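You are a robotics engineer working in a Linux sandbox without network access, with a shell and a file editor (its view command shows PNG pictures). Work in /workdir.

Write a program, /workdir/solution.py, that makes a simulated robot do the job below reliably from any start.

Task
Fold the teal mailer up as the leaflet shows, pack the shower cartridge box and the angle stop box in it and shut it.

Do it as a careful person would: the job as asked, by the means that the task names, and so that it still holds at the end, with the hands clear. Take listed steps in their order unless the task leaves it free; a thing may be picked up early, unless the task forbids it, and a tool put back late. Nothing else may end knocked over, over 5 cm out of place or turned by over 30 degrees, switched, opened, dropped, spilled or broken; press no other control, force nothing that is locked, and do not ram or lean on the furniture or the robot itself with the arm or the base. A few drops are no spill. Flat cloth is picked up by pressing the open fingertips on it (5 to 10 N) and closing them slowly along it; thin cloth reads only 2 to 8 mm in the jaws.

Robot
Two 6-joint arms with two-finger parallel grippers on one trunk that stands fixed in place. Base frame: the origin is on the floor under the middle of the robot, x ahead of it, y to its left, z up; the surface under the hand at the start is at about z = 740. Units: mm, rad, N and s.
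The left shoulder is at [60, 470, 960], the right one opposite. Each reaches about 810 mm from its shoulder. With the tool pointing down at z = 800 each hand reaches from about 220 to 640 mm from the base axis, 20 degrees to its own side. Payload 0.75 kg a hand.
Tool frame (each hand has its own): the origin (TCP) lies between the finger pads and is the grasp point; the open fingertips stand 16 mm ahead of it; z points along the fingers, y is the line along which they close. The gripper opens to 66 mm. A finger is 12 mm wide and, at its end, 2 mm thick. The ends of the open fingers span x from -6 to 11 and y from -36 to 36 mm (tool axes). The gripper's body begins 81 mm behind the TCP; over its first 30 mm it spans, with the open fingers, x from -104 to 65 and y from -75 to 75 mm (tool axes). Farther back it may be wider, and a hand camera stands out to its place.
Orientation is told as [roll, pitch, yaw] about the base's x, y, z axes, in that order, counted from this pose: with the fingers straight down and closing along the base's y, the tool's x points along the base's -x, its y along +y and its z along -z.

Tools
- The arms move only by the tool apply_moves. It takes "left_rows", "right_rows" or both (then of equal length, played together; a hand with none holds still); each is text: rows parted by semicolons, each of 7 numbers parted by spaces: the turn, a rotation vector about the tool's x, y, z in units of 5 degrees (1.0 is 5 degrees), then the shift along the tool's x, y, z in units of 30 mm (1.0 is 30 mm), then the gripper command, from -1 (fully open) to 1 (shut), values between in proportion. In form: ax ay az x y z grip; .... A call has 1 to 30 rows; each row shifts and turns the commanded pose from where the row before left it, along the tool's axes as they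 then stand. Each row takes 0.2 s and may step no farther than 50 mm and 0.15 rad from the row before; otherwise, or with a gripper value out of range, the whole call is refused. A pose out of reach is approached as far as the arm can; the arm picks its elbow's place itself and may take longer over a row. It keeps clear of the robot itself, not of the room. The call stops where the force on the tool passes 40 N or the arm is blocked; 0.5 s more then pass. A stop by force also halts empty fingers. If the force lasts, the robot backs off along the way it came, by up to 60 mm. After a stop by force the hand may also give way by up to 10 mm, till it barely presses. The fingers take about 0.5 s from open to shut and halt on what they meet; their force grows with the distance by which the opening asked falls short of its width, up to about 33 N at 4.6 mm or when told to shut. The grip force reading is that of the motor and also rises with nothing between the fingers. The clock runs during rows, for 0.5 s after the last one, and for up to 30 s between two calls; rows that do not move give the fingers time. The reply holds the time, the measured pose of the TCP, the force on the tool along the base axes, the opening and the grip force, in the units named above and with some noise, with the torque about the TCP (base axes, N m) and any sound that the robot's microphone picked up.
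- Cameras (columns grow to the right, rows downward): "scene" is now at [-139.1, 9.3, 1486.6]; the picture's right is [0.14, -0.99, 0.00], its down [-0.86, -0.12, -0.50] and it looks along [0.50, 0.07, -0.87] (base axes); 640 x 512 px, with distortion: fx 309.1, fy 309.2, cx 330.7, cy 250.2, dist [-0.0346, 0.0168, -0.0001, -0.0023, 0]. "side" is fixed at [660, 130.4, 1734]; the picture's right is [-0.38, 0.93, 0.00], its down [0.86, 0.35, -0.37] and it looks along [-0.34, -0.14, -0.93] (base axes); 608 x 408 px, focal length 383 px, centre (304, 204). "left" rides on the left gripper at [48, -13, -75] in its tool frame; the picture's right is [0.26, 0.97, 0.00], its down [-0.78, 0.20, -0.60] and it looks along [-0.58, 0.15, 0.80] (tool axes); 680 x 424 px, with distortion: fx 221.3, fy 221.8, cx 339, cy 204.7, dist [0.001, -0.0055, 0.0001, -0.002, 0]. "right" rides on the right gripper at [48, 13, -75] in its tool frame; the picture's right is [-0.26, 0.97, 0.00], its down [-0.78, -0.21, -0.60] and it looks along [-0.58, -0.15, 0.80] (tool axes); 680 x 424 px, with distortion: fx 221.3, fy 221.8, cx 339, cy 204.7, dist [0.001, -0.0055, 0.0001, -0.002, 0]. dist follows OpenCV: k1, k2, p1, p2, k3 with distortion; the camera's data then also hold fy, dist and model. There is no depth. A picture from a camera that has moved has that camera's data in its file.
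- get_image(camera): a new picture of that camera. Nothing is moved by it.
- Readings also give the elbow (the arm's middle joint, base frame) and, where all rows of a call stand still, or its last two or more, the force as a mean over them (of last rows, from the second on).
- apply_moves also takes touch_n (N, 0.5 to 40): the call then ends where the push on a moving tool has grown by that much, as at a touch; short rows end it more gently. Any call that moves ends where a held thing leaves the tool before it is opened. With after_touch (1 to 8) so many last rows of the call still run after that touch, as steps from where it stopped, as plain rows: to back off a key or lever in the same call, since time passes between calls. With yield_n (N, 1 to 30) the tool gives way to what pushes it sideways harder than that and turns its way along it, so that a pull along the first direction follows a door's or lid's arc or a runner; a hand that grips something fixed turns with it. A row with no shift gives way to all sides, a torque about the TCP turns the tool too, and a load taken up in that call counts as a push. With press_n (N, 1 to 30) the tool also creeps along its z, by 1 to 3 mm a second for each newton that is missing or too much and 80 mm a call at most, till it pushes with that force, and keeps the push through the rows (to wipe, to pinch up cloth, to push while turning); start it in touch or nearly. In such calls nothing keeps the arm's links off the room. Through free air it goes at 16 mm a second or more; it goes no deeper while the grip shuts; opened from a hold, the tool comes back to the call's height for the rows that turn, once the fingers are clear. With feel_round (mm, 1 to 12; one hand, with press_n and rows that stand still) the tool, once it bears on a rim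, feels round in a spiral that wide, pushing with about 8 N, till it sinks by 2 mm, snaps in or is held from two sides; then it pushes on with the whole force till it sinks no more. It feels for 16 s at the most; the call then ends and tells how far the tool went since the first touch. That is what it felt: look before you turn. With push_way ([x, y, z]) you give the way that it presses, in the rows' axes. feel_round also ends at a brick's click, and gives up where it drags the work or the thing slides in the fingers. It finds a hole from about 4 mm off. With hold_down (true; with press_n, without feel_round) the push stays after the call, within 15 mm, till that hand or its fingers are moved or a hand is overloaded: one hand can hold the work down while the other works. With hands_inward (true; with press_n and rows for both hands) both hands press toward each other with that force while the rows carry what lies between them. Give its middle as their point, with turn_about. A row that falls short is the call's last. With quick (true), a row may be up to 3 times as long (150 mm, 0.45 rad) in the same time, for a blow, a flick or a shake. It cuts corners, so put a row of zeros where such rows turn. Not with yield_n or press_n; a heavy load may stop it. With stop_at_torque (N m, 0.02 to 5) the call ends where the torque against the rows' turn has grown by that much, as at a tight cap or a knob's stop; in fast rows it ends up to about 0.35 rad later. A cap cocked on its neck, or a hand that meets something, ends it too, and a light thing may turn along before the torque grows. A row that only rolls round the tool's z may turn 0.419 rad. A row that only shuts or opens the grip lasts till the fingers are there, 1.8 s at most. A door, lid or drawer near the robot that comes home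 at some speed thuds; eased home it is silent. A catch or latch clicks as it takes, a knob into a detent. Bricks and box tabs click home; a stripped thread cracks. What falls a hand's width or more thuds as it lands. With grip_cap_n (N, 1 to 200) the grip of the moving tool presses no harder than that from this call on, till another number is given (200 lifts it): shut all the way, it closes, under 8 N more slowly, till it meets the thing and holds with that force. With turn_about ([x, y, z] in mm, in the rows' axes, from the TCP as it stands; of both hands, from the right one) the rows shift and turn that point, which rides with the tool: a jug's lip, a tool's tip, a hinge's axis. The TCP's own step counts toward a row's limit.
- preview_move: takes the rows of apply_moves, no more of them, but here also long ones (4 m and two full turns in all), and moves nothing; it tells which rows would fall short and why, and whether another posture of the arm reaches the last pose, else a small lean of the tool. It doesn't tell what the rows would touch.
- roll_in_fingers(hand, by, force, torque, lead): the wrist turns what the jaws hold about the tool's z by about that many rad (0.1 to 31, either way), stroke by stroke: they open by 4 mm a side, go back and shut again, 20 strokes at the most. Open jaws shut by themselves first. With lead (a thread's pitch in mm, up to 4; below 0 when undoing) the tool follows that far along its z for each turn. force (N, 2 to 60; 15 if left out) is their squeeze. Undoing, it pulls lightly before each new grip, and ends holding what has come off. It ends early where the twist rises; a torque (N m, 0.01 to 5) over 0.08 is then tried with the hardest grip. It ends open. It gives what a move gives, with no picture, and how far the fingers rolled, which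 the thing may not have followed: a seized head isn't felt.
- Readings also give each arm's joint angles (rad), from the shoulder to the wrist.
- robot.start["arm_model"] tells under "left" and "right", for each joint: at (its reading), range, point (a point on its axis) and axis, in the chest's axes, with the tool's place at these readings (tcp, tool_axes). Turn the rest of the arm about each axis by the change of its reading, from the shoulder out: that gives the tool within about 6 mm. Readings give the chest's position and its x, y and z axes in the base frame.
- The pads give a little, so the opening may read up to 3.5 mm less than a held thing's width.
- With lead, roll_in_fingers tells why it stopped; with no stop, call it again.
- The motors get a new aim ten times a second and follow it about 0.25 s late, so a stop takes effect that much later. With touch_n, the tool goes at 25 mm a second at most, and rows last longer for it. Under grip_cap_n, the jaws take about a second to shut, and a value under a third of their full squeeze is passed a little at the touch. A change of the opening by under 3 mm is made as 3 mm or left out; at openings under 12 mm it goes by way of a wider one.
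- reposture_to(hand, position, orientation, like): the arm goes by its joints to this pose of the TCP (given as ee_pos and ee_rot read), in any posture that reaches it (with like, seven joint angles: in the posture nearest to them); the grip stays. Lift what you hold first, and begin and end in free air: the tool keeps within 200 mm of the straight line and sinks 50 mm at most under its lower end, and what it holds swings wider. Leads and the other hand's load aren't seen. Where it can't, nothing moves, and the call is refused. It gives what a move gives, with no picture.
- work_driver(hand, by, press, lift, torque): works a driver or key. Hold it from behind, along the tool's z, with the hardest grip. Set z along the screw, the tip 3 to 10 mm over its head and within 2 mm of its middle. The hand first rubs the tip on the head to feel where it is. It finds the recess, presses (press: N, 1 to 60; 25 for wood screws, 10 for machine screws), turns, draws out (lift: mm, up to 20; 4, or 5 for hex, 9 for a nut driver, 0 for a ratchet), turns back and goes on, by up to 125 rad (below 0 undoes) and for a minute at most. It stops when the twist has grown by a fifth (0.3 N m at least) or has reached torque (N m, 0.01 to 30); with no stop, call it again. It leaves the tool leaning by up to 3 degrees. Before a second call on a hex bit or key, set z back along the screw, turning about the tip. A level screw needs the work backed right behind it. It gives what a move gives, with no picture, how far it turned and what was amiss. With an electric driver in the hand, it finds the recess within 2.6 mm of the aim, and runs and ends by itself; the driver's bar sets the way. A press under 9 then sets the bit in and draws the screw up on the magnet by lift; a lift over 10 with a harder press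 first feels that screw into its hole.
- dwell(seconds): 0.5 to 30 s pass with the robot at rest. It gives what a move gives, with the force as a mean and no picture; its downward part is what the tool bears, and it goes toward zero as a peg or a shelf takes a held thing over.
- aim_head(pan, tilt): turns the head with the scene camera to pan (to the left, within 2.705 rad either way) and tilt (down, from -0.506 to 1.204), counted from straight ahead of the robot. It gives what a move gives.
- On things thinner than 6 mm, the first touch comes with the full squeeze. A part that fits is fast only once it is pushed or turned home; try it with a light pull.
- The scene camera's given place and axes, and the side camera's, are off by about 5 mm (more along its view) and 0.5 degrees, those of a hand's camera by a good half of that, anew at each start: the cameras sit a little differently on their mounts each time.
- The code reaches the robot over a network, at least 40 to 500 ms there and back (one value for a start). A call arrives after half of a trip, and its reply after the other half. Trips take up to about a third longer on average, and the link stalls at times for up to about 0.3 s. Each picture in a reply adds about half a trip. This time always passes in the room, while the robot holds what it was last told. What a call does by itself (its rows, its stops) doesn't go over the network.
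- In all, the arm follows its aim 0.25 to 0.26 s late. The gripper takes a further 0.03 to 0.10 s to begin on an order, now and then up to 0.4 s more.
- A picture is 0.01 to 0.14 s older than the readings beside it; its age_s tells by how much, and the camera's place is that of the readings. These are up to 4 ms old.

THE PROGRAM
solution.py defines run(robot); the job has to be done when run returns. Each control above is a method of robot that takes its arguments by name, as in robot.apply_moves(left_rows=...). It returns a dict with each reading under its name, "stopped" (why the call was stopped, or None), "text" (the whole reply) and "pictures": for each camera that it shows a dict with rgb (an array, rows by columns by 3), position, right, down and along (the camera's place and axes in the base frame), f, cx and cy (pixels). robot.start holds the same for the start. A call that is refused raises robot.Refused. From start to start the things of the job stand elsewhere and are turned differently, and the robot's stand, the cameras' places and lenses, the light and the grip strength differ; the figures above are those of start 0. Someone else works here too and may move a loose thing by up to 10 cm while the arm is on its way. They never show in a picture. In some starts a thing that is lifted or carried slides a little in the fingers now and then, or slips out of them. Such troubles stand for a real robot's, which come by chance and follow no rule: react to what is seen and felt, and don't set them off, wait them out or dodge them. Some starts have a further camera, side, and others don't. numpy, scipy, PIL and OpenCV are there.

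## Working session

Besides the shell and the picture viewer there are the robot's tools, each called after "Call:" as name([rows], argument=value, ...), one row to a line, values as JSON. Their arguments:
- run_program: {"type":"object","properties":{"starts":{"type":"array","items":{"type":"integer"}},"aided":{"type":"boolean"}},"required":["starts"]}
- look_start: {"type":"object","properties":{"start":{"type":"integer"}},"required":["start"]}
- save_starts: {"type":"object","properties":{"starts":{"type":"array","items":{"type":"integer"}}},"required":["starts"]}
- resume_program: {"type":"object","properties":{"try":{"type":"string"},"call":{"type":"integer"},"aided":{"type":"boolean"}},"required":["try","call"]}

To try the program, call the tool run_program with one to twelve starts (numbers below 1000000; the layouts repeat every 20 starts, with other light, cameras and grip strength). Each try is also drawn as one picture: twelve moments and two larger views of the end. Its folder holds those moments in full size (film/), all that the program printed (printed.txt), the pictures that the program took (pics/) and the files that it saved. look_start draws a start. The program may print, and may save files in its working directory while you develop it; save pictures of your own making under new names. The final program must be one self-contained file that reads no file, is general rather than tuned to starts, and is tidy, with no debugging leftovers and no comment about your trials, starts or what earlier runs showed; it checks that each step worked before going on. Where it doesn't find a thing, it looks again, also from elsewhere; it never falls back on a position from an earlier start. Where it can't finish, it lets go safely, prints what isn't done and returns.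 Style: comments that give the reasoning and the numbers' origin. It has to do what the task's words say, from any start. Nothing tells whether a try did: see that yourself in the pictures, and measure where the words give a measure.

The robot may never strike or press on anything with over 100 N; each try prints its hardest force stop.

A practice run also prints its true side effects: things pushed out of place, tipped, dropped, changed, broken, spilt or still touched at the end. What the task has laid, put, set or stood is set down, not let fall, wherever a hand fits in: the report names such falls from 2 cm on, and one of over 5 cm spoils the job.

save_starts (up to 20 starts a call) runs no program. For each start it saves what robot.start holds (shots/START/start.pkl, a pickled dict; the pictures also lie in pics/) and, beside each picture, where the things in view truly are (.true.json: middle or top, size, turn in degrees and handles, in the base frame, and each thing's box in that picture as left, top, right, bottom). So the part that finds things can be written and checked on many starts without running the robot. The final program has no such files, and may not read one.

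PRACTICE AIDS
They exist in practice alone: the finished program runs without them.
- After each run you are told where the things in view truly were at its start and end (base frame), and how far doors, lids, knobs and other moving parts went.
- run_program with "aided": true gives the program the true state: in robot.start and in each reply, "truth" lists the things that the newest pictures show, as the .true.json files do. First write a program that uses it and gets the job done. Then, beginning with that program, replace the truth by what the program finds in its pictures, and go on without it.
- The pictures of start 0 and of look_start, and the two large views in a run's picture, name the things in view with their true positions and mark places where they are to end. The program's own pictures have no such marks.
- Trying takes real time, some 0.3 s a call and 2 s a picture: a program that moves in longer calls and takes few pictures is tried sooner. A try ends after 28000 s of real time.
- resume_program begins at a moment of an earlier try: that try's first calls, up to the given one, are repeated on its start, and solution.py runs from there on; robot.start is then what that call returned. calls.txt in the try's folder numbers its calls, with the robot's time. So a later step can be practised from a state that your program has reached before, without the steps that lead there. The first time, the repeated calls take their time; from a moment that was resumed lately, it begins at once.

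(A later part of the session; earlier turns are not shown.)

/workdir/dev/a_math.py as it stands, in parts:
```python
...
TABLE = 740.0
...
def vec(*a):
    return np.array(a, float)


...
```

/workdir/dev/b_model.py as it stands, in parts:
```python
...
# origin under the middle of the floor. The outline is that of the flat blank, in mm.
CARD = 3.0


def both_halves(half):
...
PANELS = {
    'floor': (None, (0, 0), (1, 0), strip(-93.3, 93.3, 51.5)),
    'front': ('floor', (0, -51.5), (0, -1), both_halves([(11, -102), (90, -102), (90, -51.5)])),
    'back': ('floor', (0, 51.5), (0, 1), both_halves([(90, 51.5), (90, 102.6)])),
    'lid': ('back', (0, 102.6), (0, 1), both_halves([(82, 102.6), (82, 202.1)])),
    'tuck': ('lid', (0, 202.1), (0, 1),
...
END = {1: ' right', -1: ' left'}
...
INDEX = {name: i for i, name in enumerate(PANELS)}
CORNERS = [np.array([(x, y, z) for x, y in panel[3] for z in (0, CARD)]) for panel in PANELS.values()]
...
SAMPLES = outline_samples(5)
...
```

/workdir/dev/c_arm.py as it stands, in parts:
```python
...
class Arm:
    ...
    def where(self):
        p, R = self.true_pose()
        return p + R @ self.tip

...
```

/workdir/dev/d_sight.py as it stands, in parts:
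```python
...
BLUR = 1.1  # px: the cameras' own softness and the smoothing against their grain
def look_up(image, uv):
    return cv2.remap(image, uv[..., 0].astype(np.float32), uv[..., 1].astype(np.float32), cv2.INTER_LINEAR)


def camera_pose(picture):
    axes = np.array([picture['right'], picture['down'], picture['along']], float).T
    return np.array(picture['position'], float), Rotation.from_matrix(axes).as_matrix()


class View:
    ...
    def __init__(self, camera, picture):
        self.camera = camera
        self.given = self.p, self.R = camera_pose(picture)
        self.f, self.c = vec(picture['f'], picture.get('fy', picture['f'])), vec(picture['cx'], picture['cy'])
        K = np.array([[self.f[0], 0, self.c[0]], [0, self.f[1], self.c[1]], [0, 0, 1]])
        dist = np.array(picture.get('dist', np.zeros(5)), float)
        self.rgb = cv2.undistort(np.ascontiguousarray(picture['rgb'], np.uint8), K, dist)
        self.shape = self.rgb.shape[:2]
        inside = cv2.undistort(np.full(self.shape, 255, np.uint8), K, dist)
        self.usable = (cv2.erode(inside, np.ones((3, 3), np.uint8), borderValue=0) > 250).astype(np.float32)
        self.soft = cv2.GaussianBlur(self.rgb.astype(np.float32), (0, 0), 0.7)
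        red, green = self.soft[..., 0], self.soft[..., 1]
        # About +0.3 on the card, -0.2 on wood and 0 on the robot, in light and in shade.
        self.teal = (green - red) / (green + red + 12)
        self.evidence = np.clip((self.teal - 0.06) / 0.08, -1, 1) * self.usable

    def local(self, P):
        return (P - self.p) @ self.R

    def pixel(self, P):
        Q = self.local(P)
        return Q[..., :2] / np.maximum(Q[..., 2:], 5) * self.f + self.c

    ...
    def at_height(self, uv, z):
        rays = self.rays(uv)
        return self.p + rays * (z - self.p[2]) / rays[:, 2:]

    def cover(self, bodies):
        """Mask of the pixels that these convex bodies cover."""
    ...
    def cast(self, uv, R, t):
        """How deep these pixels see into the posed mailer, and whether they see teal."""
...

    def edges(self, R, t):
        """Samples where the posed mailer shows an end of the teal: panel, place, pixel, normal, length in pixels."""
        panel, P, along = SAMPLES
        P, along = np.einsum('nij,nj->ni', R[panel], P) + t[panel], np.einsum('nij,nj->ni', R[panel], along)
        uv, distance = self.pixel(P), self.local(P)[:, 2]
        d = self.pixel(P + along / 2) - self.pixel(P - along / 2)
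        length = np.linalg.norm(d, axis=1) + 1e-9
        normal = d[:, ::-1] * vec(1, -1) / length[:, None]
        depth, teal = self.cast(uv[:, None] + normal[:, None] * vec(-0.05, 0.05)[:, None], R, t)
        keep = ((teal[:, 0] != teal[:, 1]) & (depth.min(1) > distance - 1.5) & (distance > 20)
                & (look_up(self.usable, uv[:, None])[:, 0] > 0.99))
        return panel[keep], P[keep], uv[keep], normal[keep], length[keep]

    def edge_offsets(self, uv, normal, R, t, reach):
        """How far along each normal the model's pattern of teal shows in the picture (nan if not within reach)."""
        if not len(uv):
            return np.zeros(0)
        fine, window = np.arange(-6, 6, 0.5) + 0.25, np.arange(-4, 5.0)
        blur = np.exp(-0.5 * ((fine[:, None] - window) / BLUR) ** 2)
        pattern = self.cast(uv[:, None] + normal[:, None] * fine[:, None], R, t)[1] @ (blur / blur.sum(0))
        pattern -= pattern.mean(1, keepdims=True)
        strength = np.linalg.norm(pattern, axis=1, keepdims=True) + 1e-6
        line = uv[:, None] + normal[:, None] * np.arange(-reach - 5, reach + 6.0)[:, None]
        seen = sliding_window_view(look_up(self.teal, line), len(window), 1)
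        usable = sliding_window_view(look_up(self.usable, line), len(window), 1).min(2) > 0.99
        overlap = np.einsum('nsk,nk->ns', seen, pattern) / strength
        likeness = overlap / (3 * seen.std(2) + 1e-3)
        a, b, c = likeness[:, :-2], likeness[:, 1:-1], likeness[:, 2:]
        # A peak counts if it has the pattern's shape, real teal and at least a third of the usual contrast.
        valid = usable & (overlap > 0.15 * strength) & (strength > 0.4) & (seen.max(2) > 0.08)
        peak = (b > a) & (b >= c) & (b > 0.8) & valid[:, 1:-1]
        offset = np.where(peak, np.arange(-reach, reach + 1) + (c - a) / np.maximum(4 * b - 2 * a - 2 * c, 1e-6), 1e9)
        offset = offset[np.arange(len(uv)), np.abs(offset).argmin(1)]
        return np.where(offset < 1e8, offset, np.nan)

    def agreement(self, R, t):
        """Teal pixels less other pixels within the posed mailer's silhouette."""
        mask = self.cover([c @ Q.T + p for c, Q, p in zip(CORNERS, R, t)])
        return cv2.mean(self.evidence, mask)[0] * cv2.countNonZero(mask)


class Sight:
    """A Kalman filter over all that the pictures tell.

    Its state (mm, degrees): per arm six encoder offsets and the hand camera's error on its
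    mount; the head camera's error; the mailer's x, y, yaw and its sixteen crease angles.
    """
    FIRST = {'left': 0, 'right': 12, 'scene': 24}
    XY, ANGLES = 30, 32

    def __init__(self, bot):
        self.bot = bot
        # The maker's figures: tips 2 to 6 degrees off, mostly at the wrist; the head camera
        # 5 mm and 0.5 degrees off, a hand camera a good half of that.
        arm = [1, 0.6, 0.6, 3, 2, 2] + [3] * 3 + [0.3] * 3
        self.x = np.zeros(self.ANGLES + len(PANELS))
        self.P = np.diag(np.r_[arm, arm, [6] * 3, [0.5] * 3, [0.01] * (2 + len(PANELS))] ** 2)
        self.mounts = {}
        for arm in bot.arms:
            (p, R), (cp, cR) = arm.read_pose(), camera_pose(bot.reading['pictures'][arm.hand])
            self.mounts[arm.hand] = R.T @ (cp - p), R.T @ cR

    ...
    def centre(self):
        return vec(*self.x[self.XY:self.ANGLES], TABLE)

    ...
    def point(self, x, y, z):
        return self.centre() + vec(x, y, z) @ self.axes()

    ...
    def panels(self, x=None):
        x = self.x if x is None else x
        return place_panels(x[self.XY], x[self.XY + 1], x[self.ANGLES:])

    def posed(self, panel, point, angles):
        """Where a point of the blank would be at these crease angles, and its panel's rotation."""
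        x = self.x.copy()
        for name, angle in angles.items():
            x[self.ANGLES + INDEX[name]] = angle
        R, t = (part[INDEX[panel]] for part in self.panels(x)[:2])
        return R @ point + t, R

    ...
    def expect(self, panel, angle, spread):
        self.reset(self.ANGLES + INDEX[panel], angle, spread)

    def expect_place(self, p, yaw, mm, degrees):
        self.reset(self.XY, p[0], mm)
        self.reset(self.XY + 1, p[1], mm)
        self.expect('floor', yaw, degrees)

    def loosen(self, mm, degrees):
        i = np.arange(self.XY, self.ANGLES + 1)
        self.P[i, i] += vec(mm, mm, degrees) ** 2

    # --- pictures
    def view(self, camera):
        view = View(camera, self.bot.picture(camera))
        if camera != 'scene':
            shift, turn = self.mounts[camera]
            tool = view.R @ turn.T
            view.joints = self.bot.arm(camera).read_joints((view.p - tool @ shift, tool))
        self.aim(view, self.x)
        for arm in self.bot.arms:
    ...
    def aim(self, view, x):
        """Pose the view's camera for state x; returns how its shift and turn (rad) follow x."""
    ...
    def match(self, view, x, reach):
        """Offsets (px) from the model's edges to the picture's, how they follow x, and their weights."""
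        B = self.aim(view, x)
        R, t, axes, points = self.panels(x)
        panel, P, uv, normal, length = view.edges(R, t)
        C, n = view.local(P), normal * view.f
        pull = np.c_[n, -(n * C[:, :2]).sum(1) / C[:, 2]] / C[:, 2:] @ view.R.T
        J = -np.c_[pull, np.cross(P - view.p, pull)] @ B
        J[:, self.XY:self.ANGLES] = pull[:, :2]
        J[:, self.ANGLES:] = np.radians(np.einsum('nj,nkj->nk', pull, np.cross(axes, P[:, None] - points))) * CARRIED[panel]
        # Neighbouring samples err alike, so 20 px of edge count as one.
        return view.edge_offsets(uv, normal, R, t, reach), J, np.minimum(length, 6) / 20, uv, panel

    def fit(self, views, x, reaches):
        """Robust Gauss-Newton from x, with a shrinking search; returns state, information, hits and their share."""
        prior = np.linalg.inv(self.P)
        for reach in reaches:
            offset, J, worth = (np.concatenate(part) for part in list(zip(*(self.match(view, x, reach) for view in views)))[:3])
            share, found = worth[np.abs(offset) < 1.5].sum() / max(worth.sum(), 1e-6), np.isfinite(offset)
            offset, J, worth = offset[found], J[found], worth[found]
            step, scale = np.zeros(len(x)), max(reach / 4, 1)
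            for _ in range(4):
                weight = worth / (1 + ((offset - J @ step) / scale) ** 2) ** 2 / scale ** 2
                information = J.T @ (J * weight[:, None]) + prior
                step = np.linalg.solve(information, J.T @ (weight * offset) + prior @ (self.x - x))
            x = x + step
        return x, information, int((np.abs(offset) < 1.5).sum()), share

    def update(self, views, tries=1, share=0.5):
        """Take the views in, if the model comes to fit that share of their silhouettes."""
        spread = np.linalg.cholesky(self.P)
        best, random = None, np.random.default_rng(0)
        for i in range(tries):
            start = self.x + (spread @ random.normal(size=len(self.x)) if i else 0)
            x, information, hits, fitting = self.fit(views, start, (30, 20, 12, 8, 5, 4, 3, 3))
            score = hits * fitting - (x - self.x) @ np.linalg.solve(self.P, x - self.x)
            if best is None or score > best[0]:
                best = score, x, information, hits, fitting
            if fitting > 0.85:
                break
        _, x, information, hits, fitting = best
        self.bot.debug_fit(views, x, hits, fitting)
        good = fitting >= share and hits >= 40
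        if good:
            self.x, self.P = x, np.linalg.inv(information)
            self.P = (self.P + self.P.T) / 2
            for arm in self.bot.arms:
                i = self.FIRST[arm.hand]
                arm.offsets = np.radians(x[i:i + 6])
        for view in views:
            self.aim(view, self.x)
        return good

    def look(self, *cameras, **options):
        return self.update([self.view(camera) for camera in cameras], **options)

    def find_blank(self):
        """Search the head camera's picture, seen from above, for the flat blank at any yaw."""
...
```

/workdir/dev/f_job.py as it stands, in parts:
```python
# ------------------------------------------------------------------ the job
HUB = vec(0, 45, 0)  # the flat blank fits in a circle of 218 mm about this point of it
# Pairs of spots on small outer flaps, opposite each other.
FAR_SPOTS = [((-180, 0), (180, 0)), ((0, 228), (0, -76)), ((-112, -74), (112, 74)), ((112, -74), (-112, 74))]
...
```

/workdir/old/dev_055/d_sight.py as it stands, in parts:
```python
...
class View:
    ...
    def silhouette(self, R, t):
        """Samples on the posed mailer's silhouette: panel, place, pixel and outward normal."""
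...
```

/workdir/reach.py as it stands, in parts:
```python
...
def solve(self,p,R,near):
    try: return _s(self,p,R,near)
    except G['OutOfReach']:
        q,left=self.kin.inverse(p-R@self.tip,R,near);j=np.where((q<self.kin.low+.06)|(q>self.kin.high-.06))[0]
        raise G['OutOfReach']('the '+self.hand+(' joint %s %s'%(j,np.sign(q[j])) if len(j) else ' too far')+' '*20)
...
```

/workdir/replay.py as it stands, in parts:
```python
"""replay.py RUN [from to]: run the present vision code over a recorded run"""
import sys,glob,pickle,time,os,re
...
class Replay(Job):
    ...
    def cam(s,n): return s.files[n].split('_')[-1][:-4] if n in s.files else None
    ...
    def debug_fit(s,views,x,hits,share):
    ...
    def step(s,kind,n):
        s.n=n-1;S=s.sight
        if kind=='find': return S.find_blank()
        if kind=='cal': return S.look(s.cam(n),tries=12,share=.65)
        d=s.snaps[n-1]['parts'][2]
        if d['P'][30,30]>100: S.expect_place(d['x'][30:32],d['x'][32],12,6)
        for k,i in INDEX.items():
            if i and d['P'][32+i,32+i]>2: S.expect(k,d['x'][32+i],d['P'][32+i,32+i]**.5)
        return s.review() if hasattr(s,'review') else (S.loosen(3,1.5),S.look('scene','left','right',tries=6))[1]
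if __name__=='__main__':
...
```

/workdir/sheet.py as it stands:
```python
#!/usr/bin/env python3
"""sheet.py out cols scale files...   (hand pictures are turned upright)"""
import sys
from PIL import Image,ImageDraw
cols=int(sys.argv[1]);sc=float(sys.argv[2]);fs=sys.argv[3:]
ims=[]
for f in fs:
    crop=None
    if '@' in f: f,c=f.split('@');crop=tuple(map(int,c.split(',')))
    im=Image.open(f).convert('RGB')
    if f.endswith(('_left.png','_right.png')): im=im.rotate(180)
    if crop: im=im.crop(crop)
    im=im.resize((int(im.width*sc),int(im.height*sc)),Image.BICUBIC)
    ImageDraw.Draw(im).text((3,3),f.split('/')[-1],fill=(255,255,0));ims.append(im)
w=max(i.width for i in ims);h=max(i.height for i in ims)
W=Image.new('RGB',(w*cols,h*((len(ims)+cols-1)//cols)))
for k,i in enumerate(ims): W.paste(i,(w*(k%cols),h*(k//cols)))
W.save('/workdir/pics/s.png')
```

View /workdir/pics/s.png

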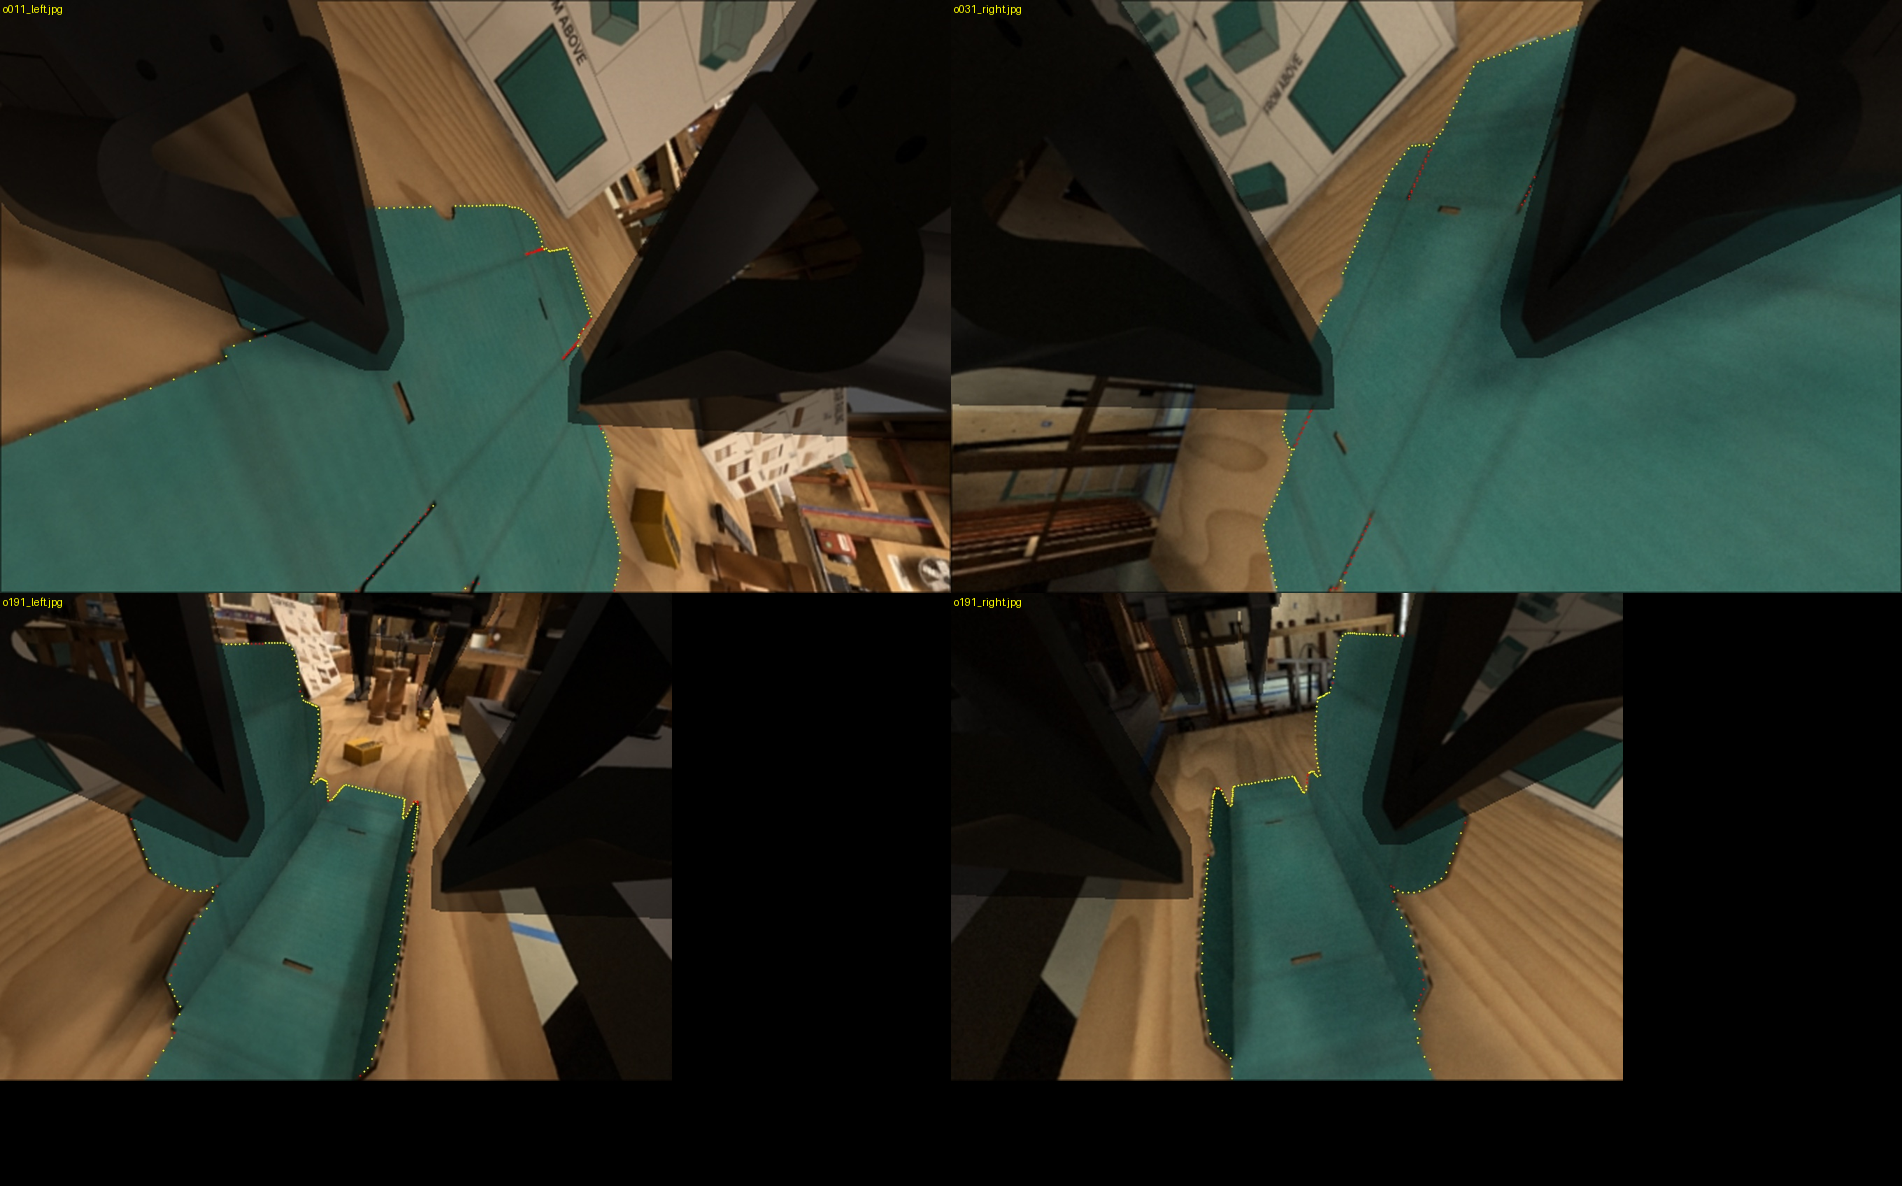

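```bash
cd /workdir; python3 - <<'E'
s=open('dev/d_sight.py').read()
a=s.index("    def edges(");b=s.index("    def agreement")
s=s[:a]+'''    def edges(self, R, t):
        """Samples where the posed mailer shows an end of the teal.

        Gives their panels, places, pixels, normals, lengths (px) and the pattern of teal across them.
        """
        panel, P, along = SAMPLES
        P, along = np.einsum('nij,nj->ni', R[panel], P) + t[panel], np.einsum('nij,nj->ni', R[panel], along)
        uv, distance = self.pixel(P), self.local(P)[:, 2]
        d = self.pixel(P + along / 2) - self.pixel(P - along / 2)
        length = np.linalg.norm(d, axis=1) + 1e-9
        normal = d[:, ::-1] * vec(1, -1) / length[:, None]
        depth, teal = self.cast(across(uv, normal, vec(-0.05, 0.05)), R, t)
        keep = np.flatnonzero((teal[:, 0] != teal[:, 1]) & (depth.min(1) > distance - 1.5) & (distance > 20)
                              & (look_up(self.usable, across(uv, normal, vec(-4, 0, 4))).min(1) > 0.99))
        fine = np.arange(-6, 6, 0.5) + 0.25
        blur = np.exp(-0.5 * ((fine[:, None] - np.arange(-4, 5)) / BLUR) ** 2)
        pattern = self.cast(across(uv[keep], normal[keep], fine), R, t)[1] @ (blur / blur.sum(0))
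        clear = np.ptp(pattern, axis=1) > 0.55  # slits and far cut edges are too thin to show
        return *(part[keep[clear]] for part in (panel, P, uv, normal, length)), pattern[clear]

    def edge_offsets(self, uv, normal, pattern, reach):
        """How far along each normal the pattern shows in the picture (nan if not within reach)."""
        if not len(uv):
            return np.zeros(0)
        pattern = pattern - pattern.mean(1, keepdims=True)
        strength = np.linalg.norm(pattern, axis=1, keepdims=True)
        line = across(uv, normal, np.arange(-reach - 5, reach + 6.0))
        seen, usable = (sliding_window_view(look_up(image, line), 9, 1) for image in (self.teal, self.usable))
        overlap = np.einsum('nsk,nk->ns', seen, pattern) / strength
        likeness = overlap / (3 * seen.std(2) + 1e-3)
        a, b, c = likeness[:, :-2], likeness[:, 1:-1], likeness[:, 2:]
        # A peak counts if it has the pattern's shape, real teal and a third of the usual contrast.
        valid = (usable.min(2) > 0.99) & (overlap > 0.15 * strength) & (seen.max(2) > 0.08)
        peak = (b > a) & (b >= c) & (b > 0.8) & valid[:, 1:-1]
        offset = np.where(peak, np.arange(-reach, reach + 1) + (c - a) / np.maximum(4 * b - 2 * a - 2 * c, 1e-6), 1e9)
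        offset = offset[np.arange(len(uv)), np.abs(offset).argmin(1)]
        return np.where(offset < 1e8, offset, np.nan)

'''+s[b:]
s=s.replace('''def camera_pose(''','''def across(uv, normal, steps):
    return uv[:, None] + normal[:, None] * steps[:, None]


def camera_pose(''')
s=s.replace("panel, P, uv, normal, length = view.edges(R, t)","panel, P, uv, normal, length, pattern = view.edges(R, t)")
s=s.replace("view.edge_offsets(uv, normal, R, t, reach)","view.edge_offsets(uv, normal, pattern, reach)")
a=s.index("    def agreement");b=s.index("class Sight")
s=s[:a]+'''    def agreement(self, bodies):
        """Teal pixels less other pixels within these bodies' silhouette."""
        mask = self.cover(bodies)
        return cv2.mean(self.evidence, mask)[0] * cv2.countNonZero(mask)


'''+s[b:]
s=s.replace('''    def posed(self''','''    def bodies(self, x=None):
        return [corners @ R.T + t for corners, R, t in zip(CORNERS, *self.panels(x)[:2])]

    def posed(self''')
s=s.replace('''        self.mounts = {}
''','''        self.mounts, self.fast = {}, set()
''')
a=s.index("    def loosen");b=s.index("    # --- pictures")
s=s[:a]+'''    def settle(self, angles):
        """These creases are held by the fold from now on."""
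        for panel, angle in angles.items():
            self.expect(panel, angle, 0.5)
        self.fast |= set(angles)

    def loosen(self):
        """Any step may shift the mailer a little; folded creases sag, flat ones take a slight set."""
        creases = [0 if name in self.fast else 4 if self.angle(name) > 15 else 1 for name in list(PANELS)[1:]]
        i = np.arange(self.XY, len(self.x))
        self.P[i, i] += vec(6, 6, 2.5, *creases) ** 2

'''+s[b:]
a=s.index("    def update");
s=s[:a]+'''    def accept(self, views, x, information, hits, share, least):
        """Take a fit in, if it explains enough of the edges."""
        self.bot.debug_fit(views, x, hits, share)
        good = share >= least and hits >= 40
        if good:
            P = np.linalg.inv(information)
            self.x, self.P = x, (P + P.T) / 2
            for arm in self.bot.arms:
                i = self.FIRST[arm.hand]
                arm.offsets = np.radians(x[i:i + 6])
        for view in views:
            self.aim(view, self.x)
        return good

    def calibrate(self, camera):
        """Fit one picture of a camera whose pose is still in doubt, from several guesses at it."""
        views, spread, random = [self.view(camera)], np.linalg.cholesky(self.P), np.random.default_rng(0)
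        fits = []
        for i in range(12):
            fits.append(self.fit(views, self.x + spread @ random.normal(size=len(self.x)) * (i > 0)))
            if fits[-1][3] > 0.9:
                break
        return self.accept(views, *max(fits, key=lambda f: f[2] * f[3] - (f[0] - self.x) @ np.linalg.solve(self.P, f[0] - self.x)), 0.7)

    def search(self, view, yaws):
        """Slide the mailer's silhouette over the head camera's picture, at each of these yaws."""
        best, evidence = (-np.inf,), np.pad(view.evidence, 100)
        for yaw in yaws:
            x = self.x.copy()
            x[self.ANGLES] = yaw
            mask = view.cover(self.bodies(x))
            left, top, width, height = cv2.boundingRect(mask)
            shape = np.pad(mask[top:top + height, left:left + width], 5)
            # Teal inside counts for it, teal in a band around it against it.
            template = np.float32(2.0 * shape - cv2.dilate(shape, np.ones((11, 11), np.uint8)))
            _, score, _, place = cv2.minMaxLoc(cv2.matchTemplate(evidence, template, cv2.TM_CCORR))
            best = max(best, (score, yaw, *(vec(*place) - 95 - (left, top))))
        hub = self.point(*HUB)
        shift = view.at_height(view.pixel(hub) + best[2:], TABLE)[0] - hub
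        self.expect_place(self.centre() + shift, best[1], 15, 5)

    def scan(self, views, x):
        """Swing each loose crease through its range; keep what fits the silhouettes clearly better."""
        for view in views:
            self.aim(view, x)

        def score(i, angle):
            bodies = self.bodies(np.r_[x[:i], angle, x[i + 1:]])
            return sum(view.agreement(bodies) for view in views) - 1.5 * abs(angle - x[i])

        changed = False
        for name in list(PANELS)[1:]:
            i = self.ANGLES + INDEX[name]
            if name not in self.fast:
                best, angle = max((score(i, angle), angle) for angle in range(0, 110, 6))
                if best > score(i, x[i]) + 60:
                    x[i], changed = angle, True
                    self.expect(name, angle, 10)
        return changed

    def find(self, views, anywhere=False):
        """Bring the mailer's state up to date from these views, the head camera's first."""
        before = self.x.copy(), self.P.copy()
        for searching in (anywhere, True):
            for _ in range(2 * searching):
                self.search(views[0], self.yaw() + np.arange(0, 360, 4))
            fit = self.fit(views, self.x)
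            for _ in range(3):
                x = fit[0].copy()
                if len(views) == 1 or not self.scan(views, x):
                    break
                fit = self.fit(views, x)
            if self.accept(views, *fit, 0.6):
                return True
            self.x, self.P = before[0].copy(), before[1].copy()
        return False
'''
s=s.replace("def fit(self, views, x, reaches):","def fit(self, views, x):").replace("for reach in reaches:","for reach in (30, 20, 12, 8, 5, 4, 3, 3):")
s=s.replace("        self.mounts, self.fast","        self.x[self.XY] = 400\n        self.mounts, self.fast")
open('dev/d_sight.py','w').write(s)
s=open('dev/f_job.py').read()
s=s.replace("HUB = vec(0, 45, 0)  # the flat blank fits in a circle of 218 mm about this point of it\n","")
open('dev/f_job.py','w').write(s)
s=open('dev/b_model.py').read()
s=s.replace("CARD = 3.0\n","CARD = 3.0\nHUB = vec(0, 45, 0)  # the flat blank fits in a circle of 218 mm about this point of it\n")
open('dev/b_model.py','w').write(s)
s=open('replay.py').read()
s=s.replace("return S.find_blank()","return S.find([S.view('scene')],True)").replace("S.look(s.cam(n),tries=12,share=.65)","S.calibrate(s.cam(n))")
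s=s.replace("""        return s.review() if hasattr(s,'review') else (S.loosen(3,1.5),S.look('scene','left','right',tries=6))[1]""",
"""        S.loosen();ok=S.find([S.view(c) for c in('scene','left','right')])
        for e in END.values():
            if all(S.angle(k+e)>78 for k in('outer','inner')) and 'outer'+e not in S.fast:
                S.settle({k+e:89.5 for k in('outer','rim','inner','front ear','back ear')})
        return ok""")
open('replay.py','w').write(s)
E
CAL=1 python3 replay.py 055_start17
```

```text
#2 s 261 0.99 d(5.4 2.3 0.0)  0.9s
#4 l 117 0.97 d(1.5 -0.4 0.2)  0.1s
#6 l 102 0.93 d(3.1 -0.5 -0.1)  0.1s
#9 l 103 0.90 d(1.2 -0.0 0.1)  0.1s
#11 l 116 0.93 d(1.0 -0.5 0.2)  0.1s
#13 l 115 0.85 d(0.3 -0.6 0.3)  0.5s
#15 l 98 0.86 d(0.3 -0.5 0.3)  0.5s
#17 l 68 0.73 d(0.3 -1.0 0.4)  0.5s
#19 l 136 0.94 d(-0.0 -0.9 0.4)  0.1s
#22 r 138 0.97 d(2.0 0.6 0.6)  0.1s
#24 r 106 0.99 d(2.5 1.0 0.7)  0.1s
#27 r 107 0.85 d(3.6 1.8 0.8)  0.5s
#29 r 137 0.96 d(4.6 2.3 0.9)  0.1s
#31 r 99 0.98 d(4.1 1.8 0.9)  0.1s
#33 r 98 0.82 d(4.0 1.8 0.9)  0.5s
#35 r 77 0.81 d(3.9 1.8 0.8)  0.5s
#37 r 140 0.84 d(4.0 1.9 0.8)  0.6s
#51 slr 528 0.92 d(2.5 1.1 0.7)  2.3s
#63 slr 480 0.95 d(2.6 1.2 -0.1)  0.7s
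#74 slr 562 0.99 d(3.0 0.7 0.1)  2.3s
#83 slr 557 0.99 d(3.6 1.5 0.1)  0.8s
#107 slr 566 0.99 d(2.9 1.4 -0.0)  2.3s
#129 slr 567 0.99 d(3.4 1.2 -0.1)  2.2s
#150 slr 590 0.98 d(3.4 1.4 0.2)  2.3s
#176 slr 349 0.88 d(3.8 0.5 0.7)  2.2s
#191 slr 570 0.98 d(3.8 0.8 0.5)  2.3s
#216 slr 613 0.95 d(3.9 0.9 0.5) fer=93/91  2.4s
#241 slr 594 0.89 d(2.9 1.0 0.4) bel=84/80 fer=94/91 fel=94/91  2.4s
#260 slr 603 0.91 d(3.0 2.0 0.4) bel=84/80 fer=95/92 fel=94/90  2.3s
#281 slr 594 0.84 d(3.1 1.7 0.4) bel=83/80 fel=94/90  2.3s
#312 slr 524 0.87 d(4.0 1.6 0.2) ber=83/89 bel=84/80 or=93/89 rr=90/85 fer=93/89 ir=90/94 fel=94/91  2.2s
#332 slr 499 0.86 d(3.8 3.1 -0.1) bel=86/80 rr=90/85 ir=90/94 fel=96/91  1.7s
#352 slr 514 0.86 d(3.5 2.5 -0.1) bel=86/80 rr=90/85 ir=90/94 fel=96/91 il=9/13  1.7s
#376 slr 506 0.82 d(3.5 2.8 0.2) bel=90/85 rr=90/85 ir=90/94 ol=54/51 fel=96/90 rl=-4/1 il=8/14  1.7s
#409 slr 432 0.83 d(3.9 2.3 0.3) rr=90/85 ir=90/94 ol=93/90 fel=96/89 rl=90/82 il=90/97  1.7s
#437 slr 425 0.83 d(3.5 2.9 0.4) rr=90/85 ir=90/94 rl=90/82 il=90/97  1.2s
#464 slr 436 0.82 d(4.3 3.0 -0.2) rr=90/85 ir=90/94 rl=90/82 il=90/97  1.2s
#489 slr 444 0.82 d(3.4 2.0 0.5) rr=90/85 ir=90/94 rl=90/95 il=90/84  1.2s
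#514 slr 426 0.83 d(3.1 2.5 -0.0) wl=94/89 rr=90/95 ir=90/84 rl=90/95 il=90/84  1.3s
#536 slr 427 0.79 d(3.6 2.2 -0.1) wr=102/91 wl=93/89 rr=90/94 ir=90/85 rl=90/95 il=90/84  1.3s
#562 slr 375 0.62 d(4.3 2.5 0.2) tuck=51/48 wr=102/91 wl=92/89 rr=90/94 ir=90/85 front=104/90 rl=90/95 il=90/84  0.8s
#595 slr 389 0.75 d(3.6 2.2 0.1) tuck=108/98 wr=102/91 wl=92/89 rr=90/94 ir=90/85 front=103/89 rl=90/95 il=90/84  0.7s
#620 slr 377 0.64 d(3.9 2.4 0.0) tuck=109/88 wr=102/91 wl=92/89 rr=90/94 ir=90/85 front=103/89 rl=90/95 il=90/84  0.4s
```

```bash
cd /workdir; python3 - <<'E'
s=open('replay.py').read()
s=s.replace("'front ear','back ear')})","'front ear','back ear')})\n                if len(S.fast)>5: S.settle(dict(front=89.5,back=89.5))")
open('replay.py','w').write(s)
E
python3 replay.py 055_start17 300 700 | tail -7; C=@480,230,1100,800; python3 sheet.py 3 1 pics/o312_left.jpg$C pics/o312_right.jpg@300,230,920,800 pics/o536_left.jpg$C pics/o562_right.jpg@300,230,920,800 pics/o595_left.jpg$C pics/o620_left.jpg$C
```

```text
#464 slr 436 0.82 d(4.8 3.1 0.0) rr=90/85 ir=90/94 rl=90/82 il=90/97  1.1s
#489 slr 408 0.74 d(4.6 2.1 0.5) tuck=1/-7 rr=90/85 ir=90/94 rl=90/95 il=90/84  0.4s
#514 slr 384 0.73 d(4.3 2.6 -0.4) tuck=1/-7 wl=94/89 rr=90/95 ir=90/84 rl=90/95 il=90/84  0.4s
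#536 slr 399 0.75 d(4.1 2.2 -0.2) wr=101/91 wl=95/89 rr=90/94 ir=90/85 rl=90/95 il=90/84  1.2s
#562 slr 326 0.65 d(1.2 2.4 0.4) wr=101/91 wl=95/89 rr=90/94 ir=90/85 rl=90/95 il=90/84  0.4s
#595 slr 355 0.74 d(3.1 2.2 0.3) tuck=104/98 wr=101/91 wl=94/89 rr=90/94 ir=90/85 rl=90/95 il=90/84  0.4s
#620 slr 285 0.65 d(3.6 2.4 0.1) tuck=104/88 wr=101/91 wl=94/89 rr=90/94 ir=90/85 rl=90/95 il=90/84  0.4s
```

View /workdir/pics/s.png

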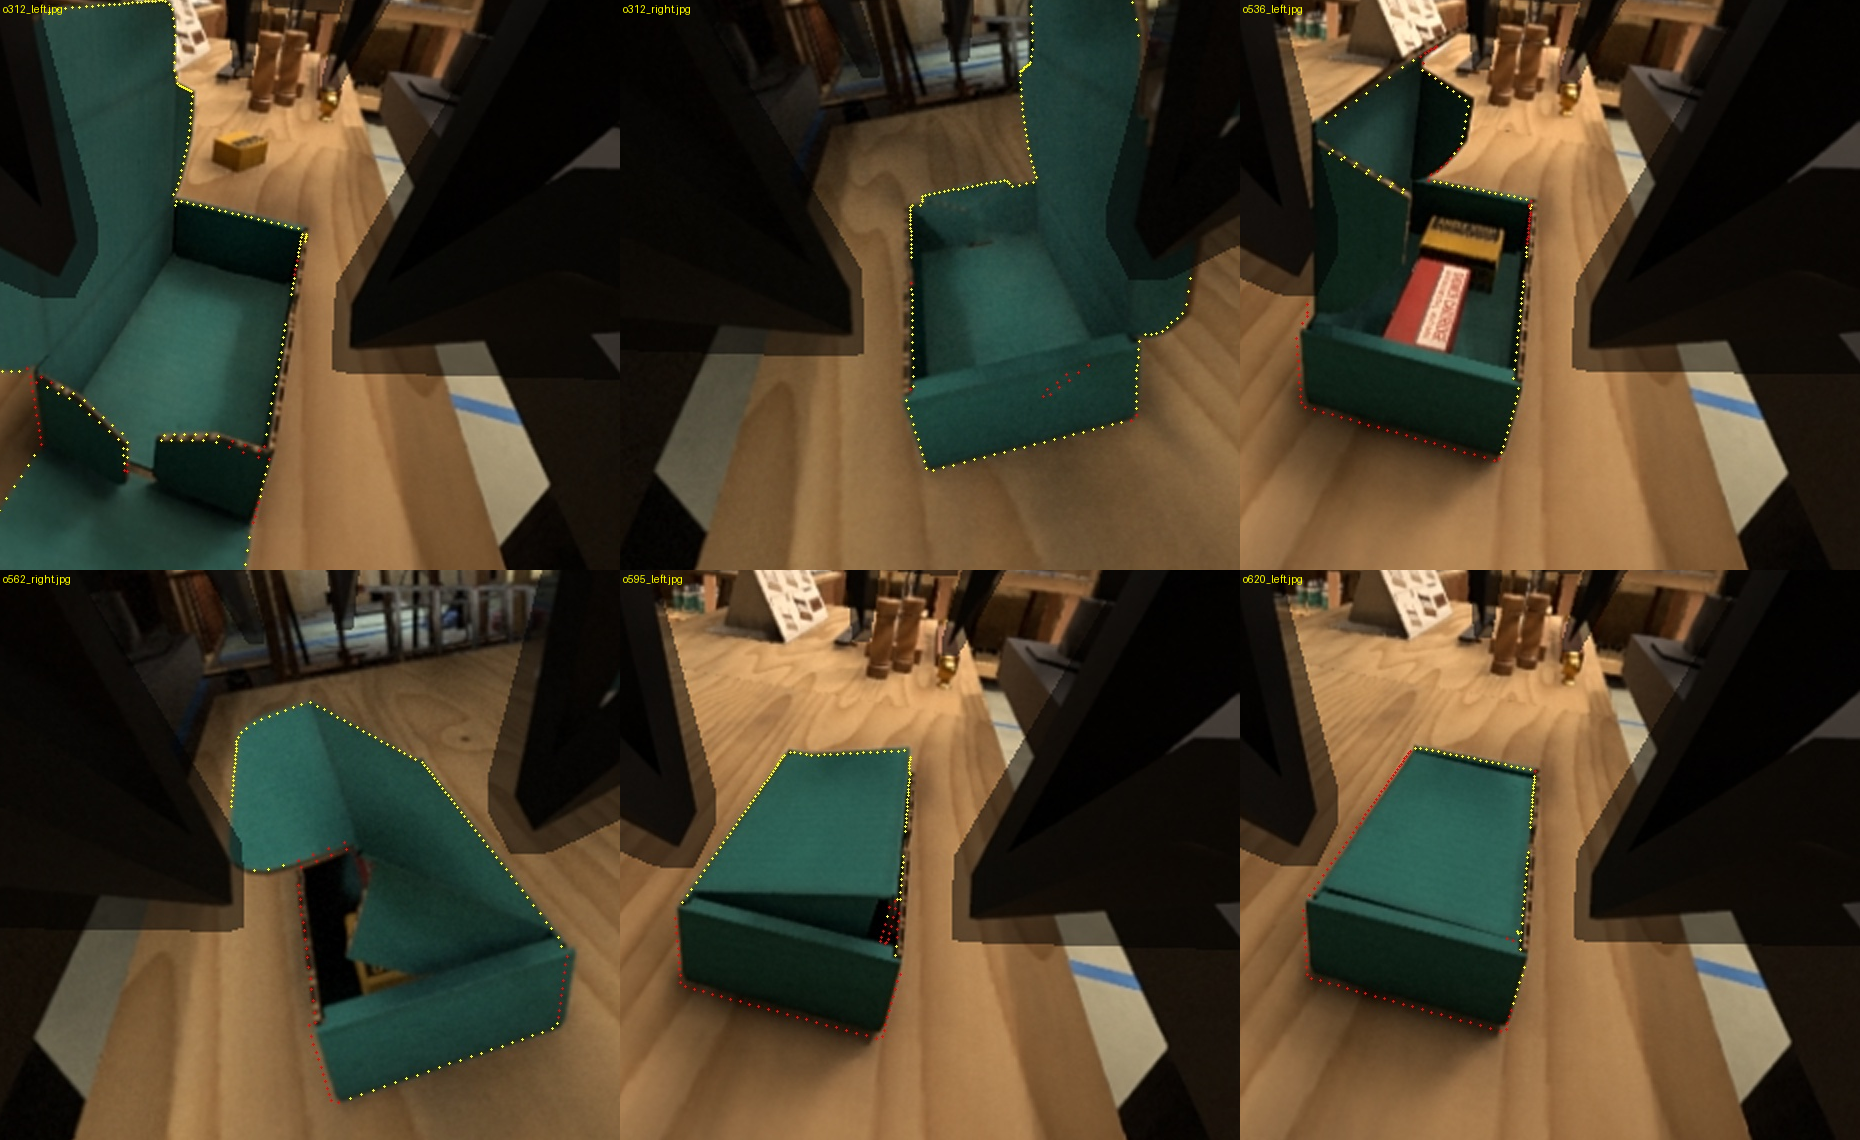

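```bash
cd /workdir; python3 - <<'E'
s=open('dev/d_sight.py').read()
a=s.index("        # About +0.3 on the card");b=s.index("    def local(")
s=s[:a]+'''        # Green less red, over their sum, is about +0.3 on the card, -0.2 on wood and 0 on the
        # robot. The plain difference places a blurred edge truly; black pixels tell nothing.
        self.teal = green - red
        self.evidence = np.clip((self.teal - 0.08 * (green + red)) / 6, -1, 1) * self.usable

'''+s[b:]
a=s.index("        seen, usable = (sliding");b=s.index("        offset = np.where(peak")
s=s[:a]+'''        seen, usable, evidence = (sliding_window_view(look_up(image, line), 9, 1) for image in (self.teal, self.usable, self.evidence))
        likeness = np.einsum('nsk,nk->ns', seen, pattern) / strength / (3 * seen.std(2) + 1e-3)
        a, b, c = likeness[:, :-2], likeness[:, 1:-1], likeness[:, 2:]
        # A peak counts if it has the pattern's shape and runs from teal to something else.
        valid = (usable.min(2) > 0.99) & (evidence.max(2) > 0.7) & (seen.min(2) < 0.35 * seen.max(2))
        peak = (b > a) & (b >= c) & (b > 0.8) & valid[:, 1:-1]
'''+s[b:]
open('dev/d_sight.py','w').write(s)
E
CAL=1 python3 replay.py 055_start17 | sed 's/ [ri][rl]=90\/[0-9]*//g'
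```

```text
#2 s 259 0.98 d(1.7 2.7 0.1)  0.9s
#4 l 117 0.97 d(-0.4 -1.3 0.2)  0.1s
#6 l 102 0.93 d(1.6 -2.0 -0.0)  0.1s
#9 l 100 0.88 d(0.3 -1.9 0.1)  0.6s
#11 l 111 0.96 d(-0.3 -1.2 0.1)  0.1s
#13 l 117 0.87 d(-0.8 -1.3 0.2)  0.6s
#15 l 97 0.85 d(-0.9 -1.3 0.2)  0.5s
#17 l 62 0.67 d(-0.9 -1.5 0.2) REFUSED 0.5s
#19 l 135 0.93 d(-1.3 -1.2 0.2)  0.1s
#22 r 130 0.92 d(0.9 0.5 0.5)  0.1s
#24 r 107 0.99 d(1.6 1.0 0.5)  0.1s
#27 r 104 0.83 d(2.7 1.7 0.7)  0.6s
#29 r 139 0.98 d(3.9 2.1 0.8)  0.1s
#31 r 94 0.93 d(3.5 1.8 0.8)  0.1s
#33 r 99 0.83 d(3.5 1.6 0.8)  0.6s
#35 r 77 0.81 d(3.4 1.6 0.8)  0.5s
#37 r 136 0.82 d(3.5 1.7 0.8)  0.7s
#51 slr 527 0.93 d(1.5 0.9 0.6)  2.5s
#63 slr 471 0.94 d(1.7 1.0 -0.1)  1.6s
#74 slr 556 0.97 d(2.3 0.1 0.1) wl=-3/0  2.6s
#83 slr 544 0.97 d(2.9 1.0 0.1)  2.6s
#107 slr 561 0.98 d(2.1 1.1 -0.0)  2.5s
#129 slr 559 0.99 d(2.5 0.8 -0.1)  2.5s
#150 slr 580 0.97 d(2.6 1.0 0.2)  2.5s
#176 slr 360 0.94 d(3.1 0.2 0.7)  2.4s
#191 slr 571 0.97 d(3.1 0.4 0.4)  2.5s
#216 slr 632 0.94 d(3.3 0.7 0.4)  2.6s
#241 slr 566 0.87 d(2.3 0.6 0.4) bel=83/80 fer=93/91 fel=93/91  2.6s
#260 slr 591 0.90 d(2.3 1.5 0.4) bel=83/80 fel=93/90  2.5s
#281 slr 619 0.89 d(2.3 1.1 0.4)  2.5s
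#312 slr 518 0.92 d(3.2 1.0 0.1) ber=83/89 bel=83/80 fer=92/89 fel=93/91  2.5s
#332 slr 514 0.90 d(2.9 1.1 -0.1) bel=83/80 rr=89/85  1.9s
#352 slr 547 0.94 d(2.7 0.8 -0.1) bel=83/80 rr=89/85 fel=94/91 il=8/13  1.9s
#376 slr 544 0.93 d(2.7 1.1 0.1) rr=89/85 fel=93/90 rl=-3/1 il=8/14  2.0s
#409 slr 443 0.87 d(2.7 0.5 0.4) rr=89/85 fel=93/89  1.9s
#437 slr 446 0.87 d(2.6 1.4 0.5) rr=89/85  1.1s
#464 slr 445 0.86 d(3.2 1.6 0.0) rr=89/85  1.1s
#489 slr 445 0.83 d(2.9 1.2 0.4) tuck=-0/-7 rr=89/85  1.2s
#514 slr 414 0.80 d(3.0 1.8 -0.3) tuck=-2/-7 wr=100/91 wl=92/89 rr=89/95  0.7s
#536 slr 422 0.81 d(3.0 1.4 -0.1) wl=92/89 rr=89/94  1.2s
#562 slr 355 0.69 d(1.9 1.7 0.4) wl=92/89 rr=89/94  0.4s
#595 slr 352 0.75 d(3.0 1.4 0.1) wl=92/89 rr=89/94  0.3s
#620 slr 364 0.85 d(2.9 1.6 0.0) tuck=99/88 wl=92/89 rr=89/94 il=89/84  0.3s
```

```bash
cd /workdir; python3 replay.py 055_start17 11 37 >/dev/null; python3 sheet.py 2 0.7 pics/o017_left.jpg pics/o035_right.jpg pics/o037_right.jpg pics/o027_right.jpg
```

```text
(no output)
```

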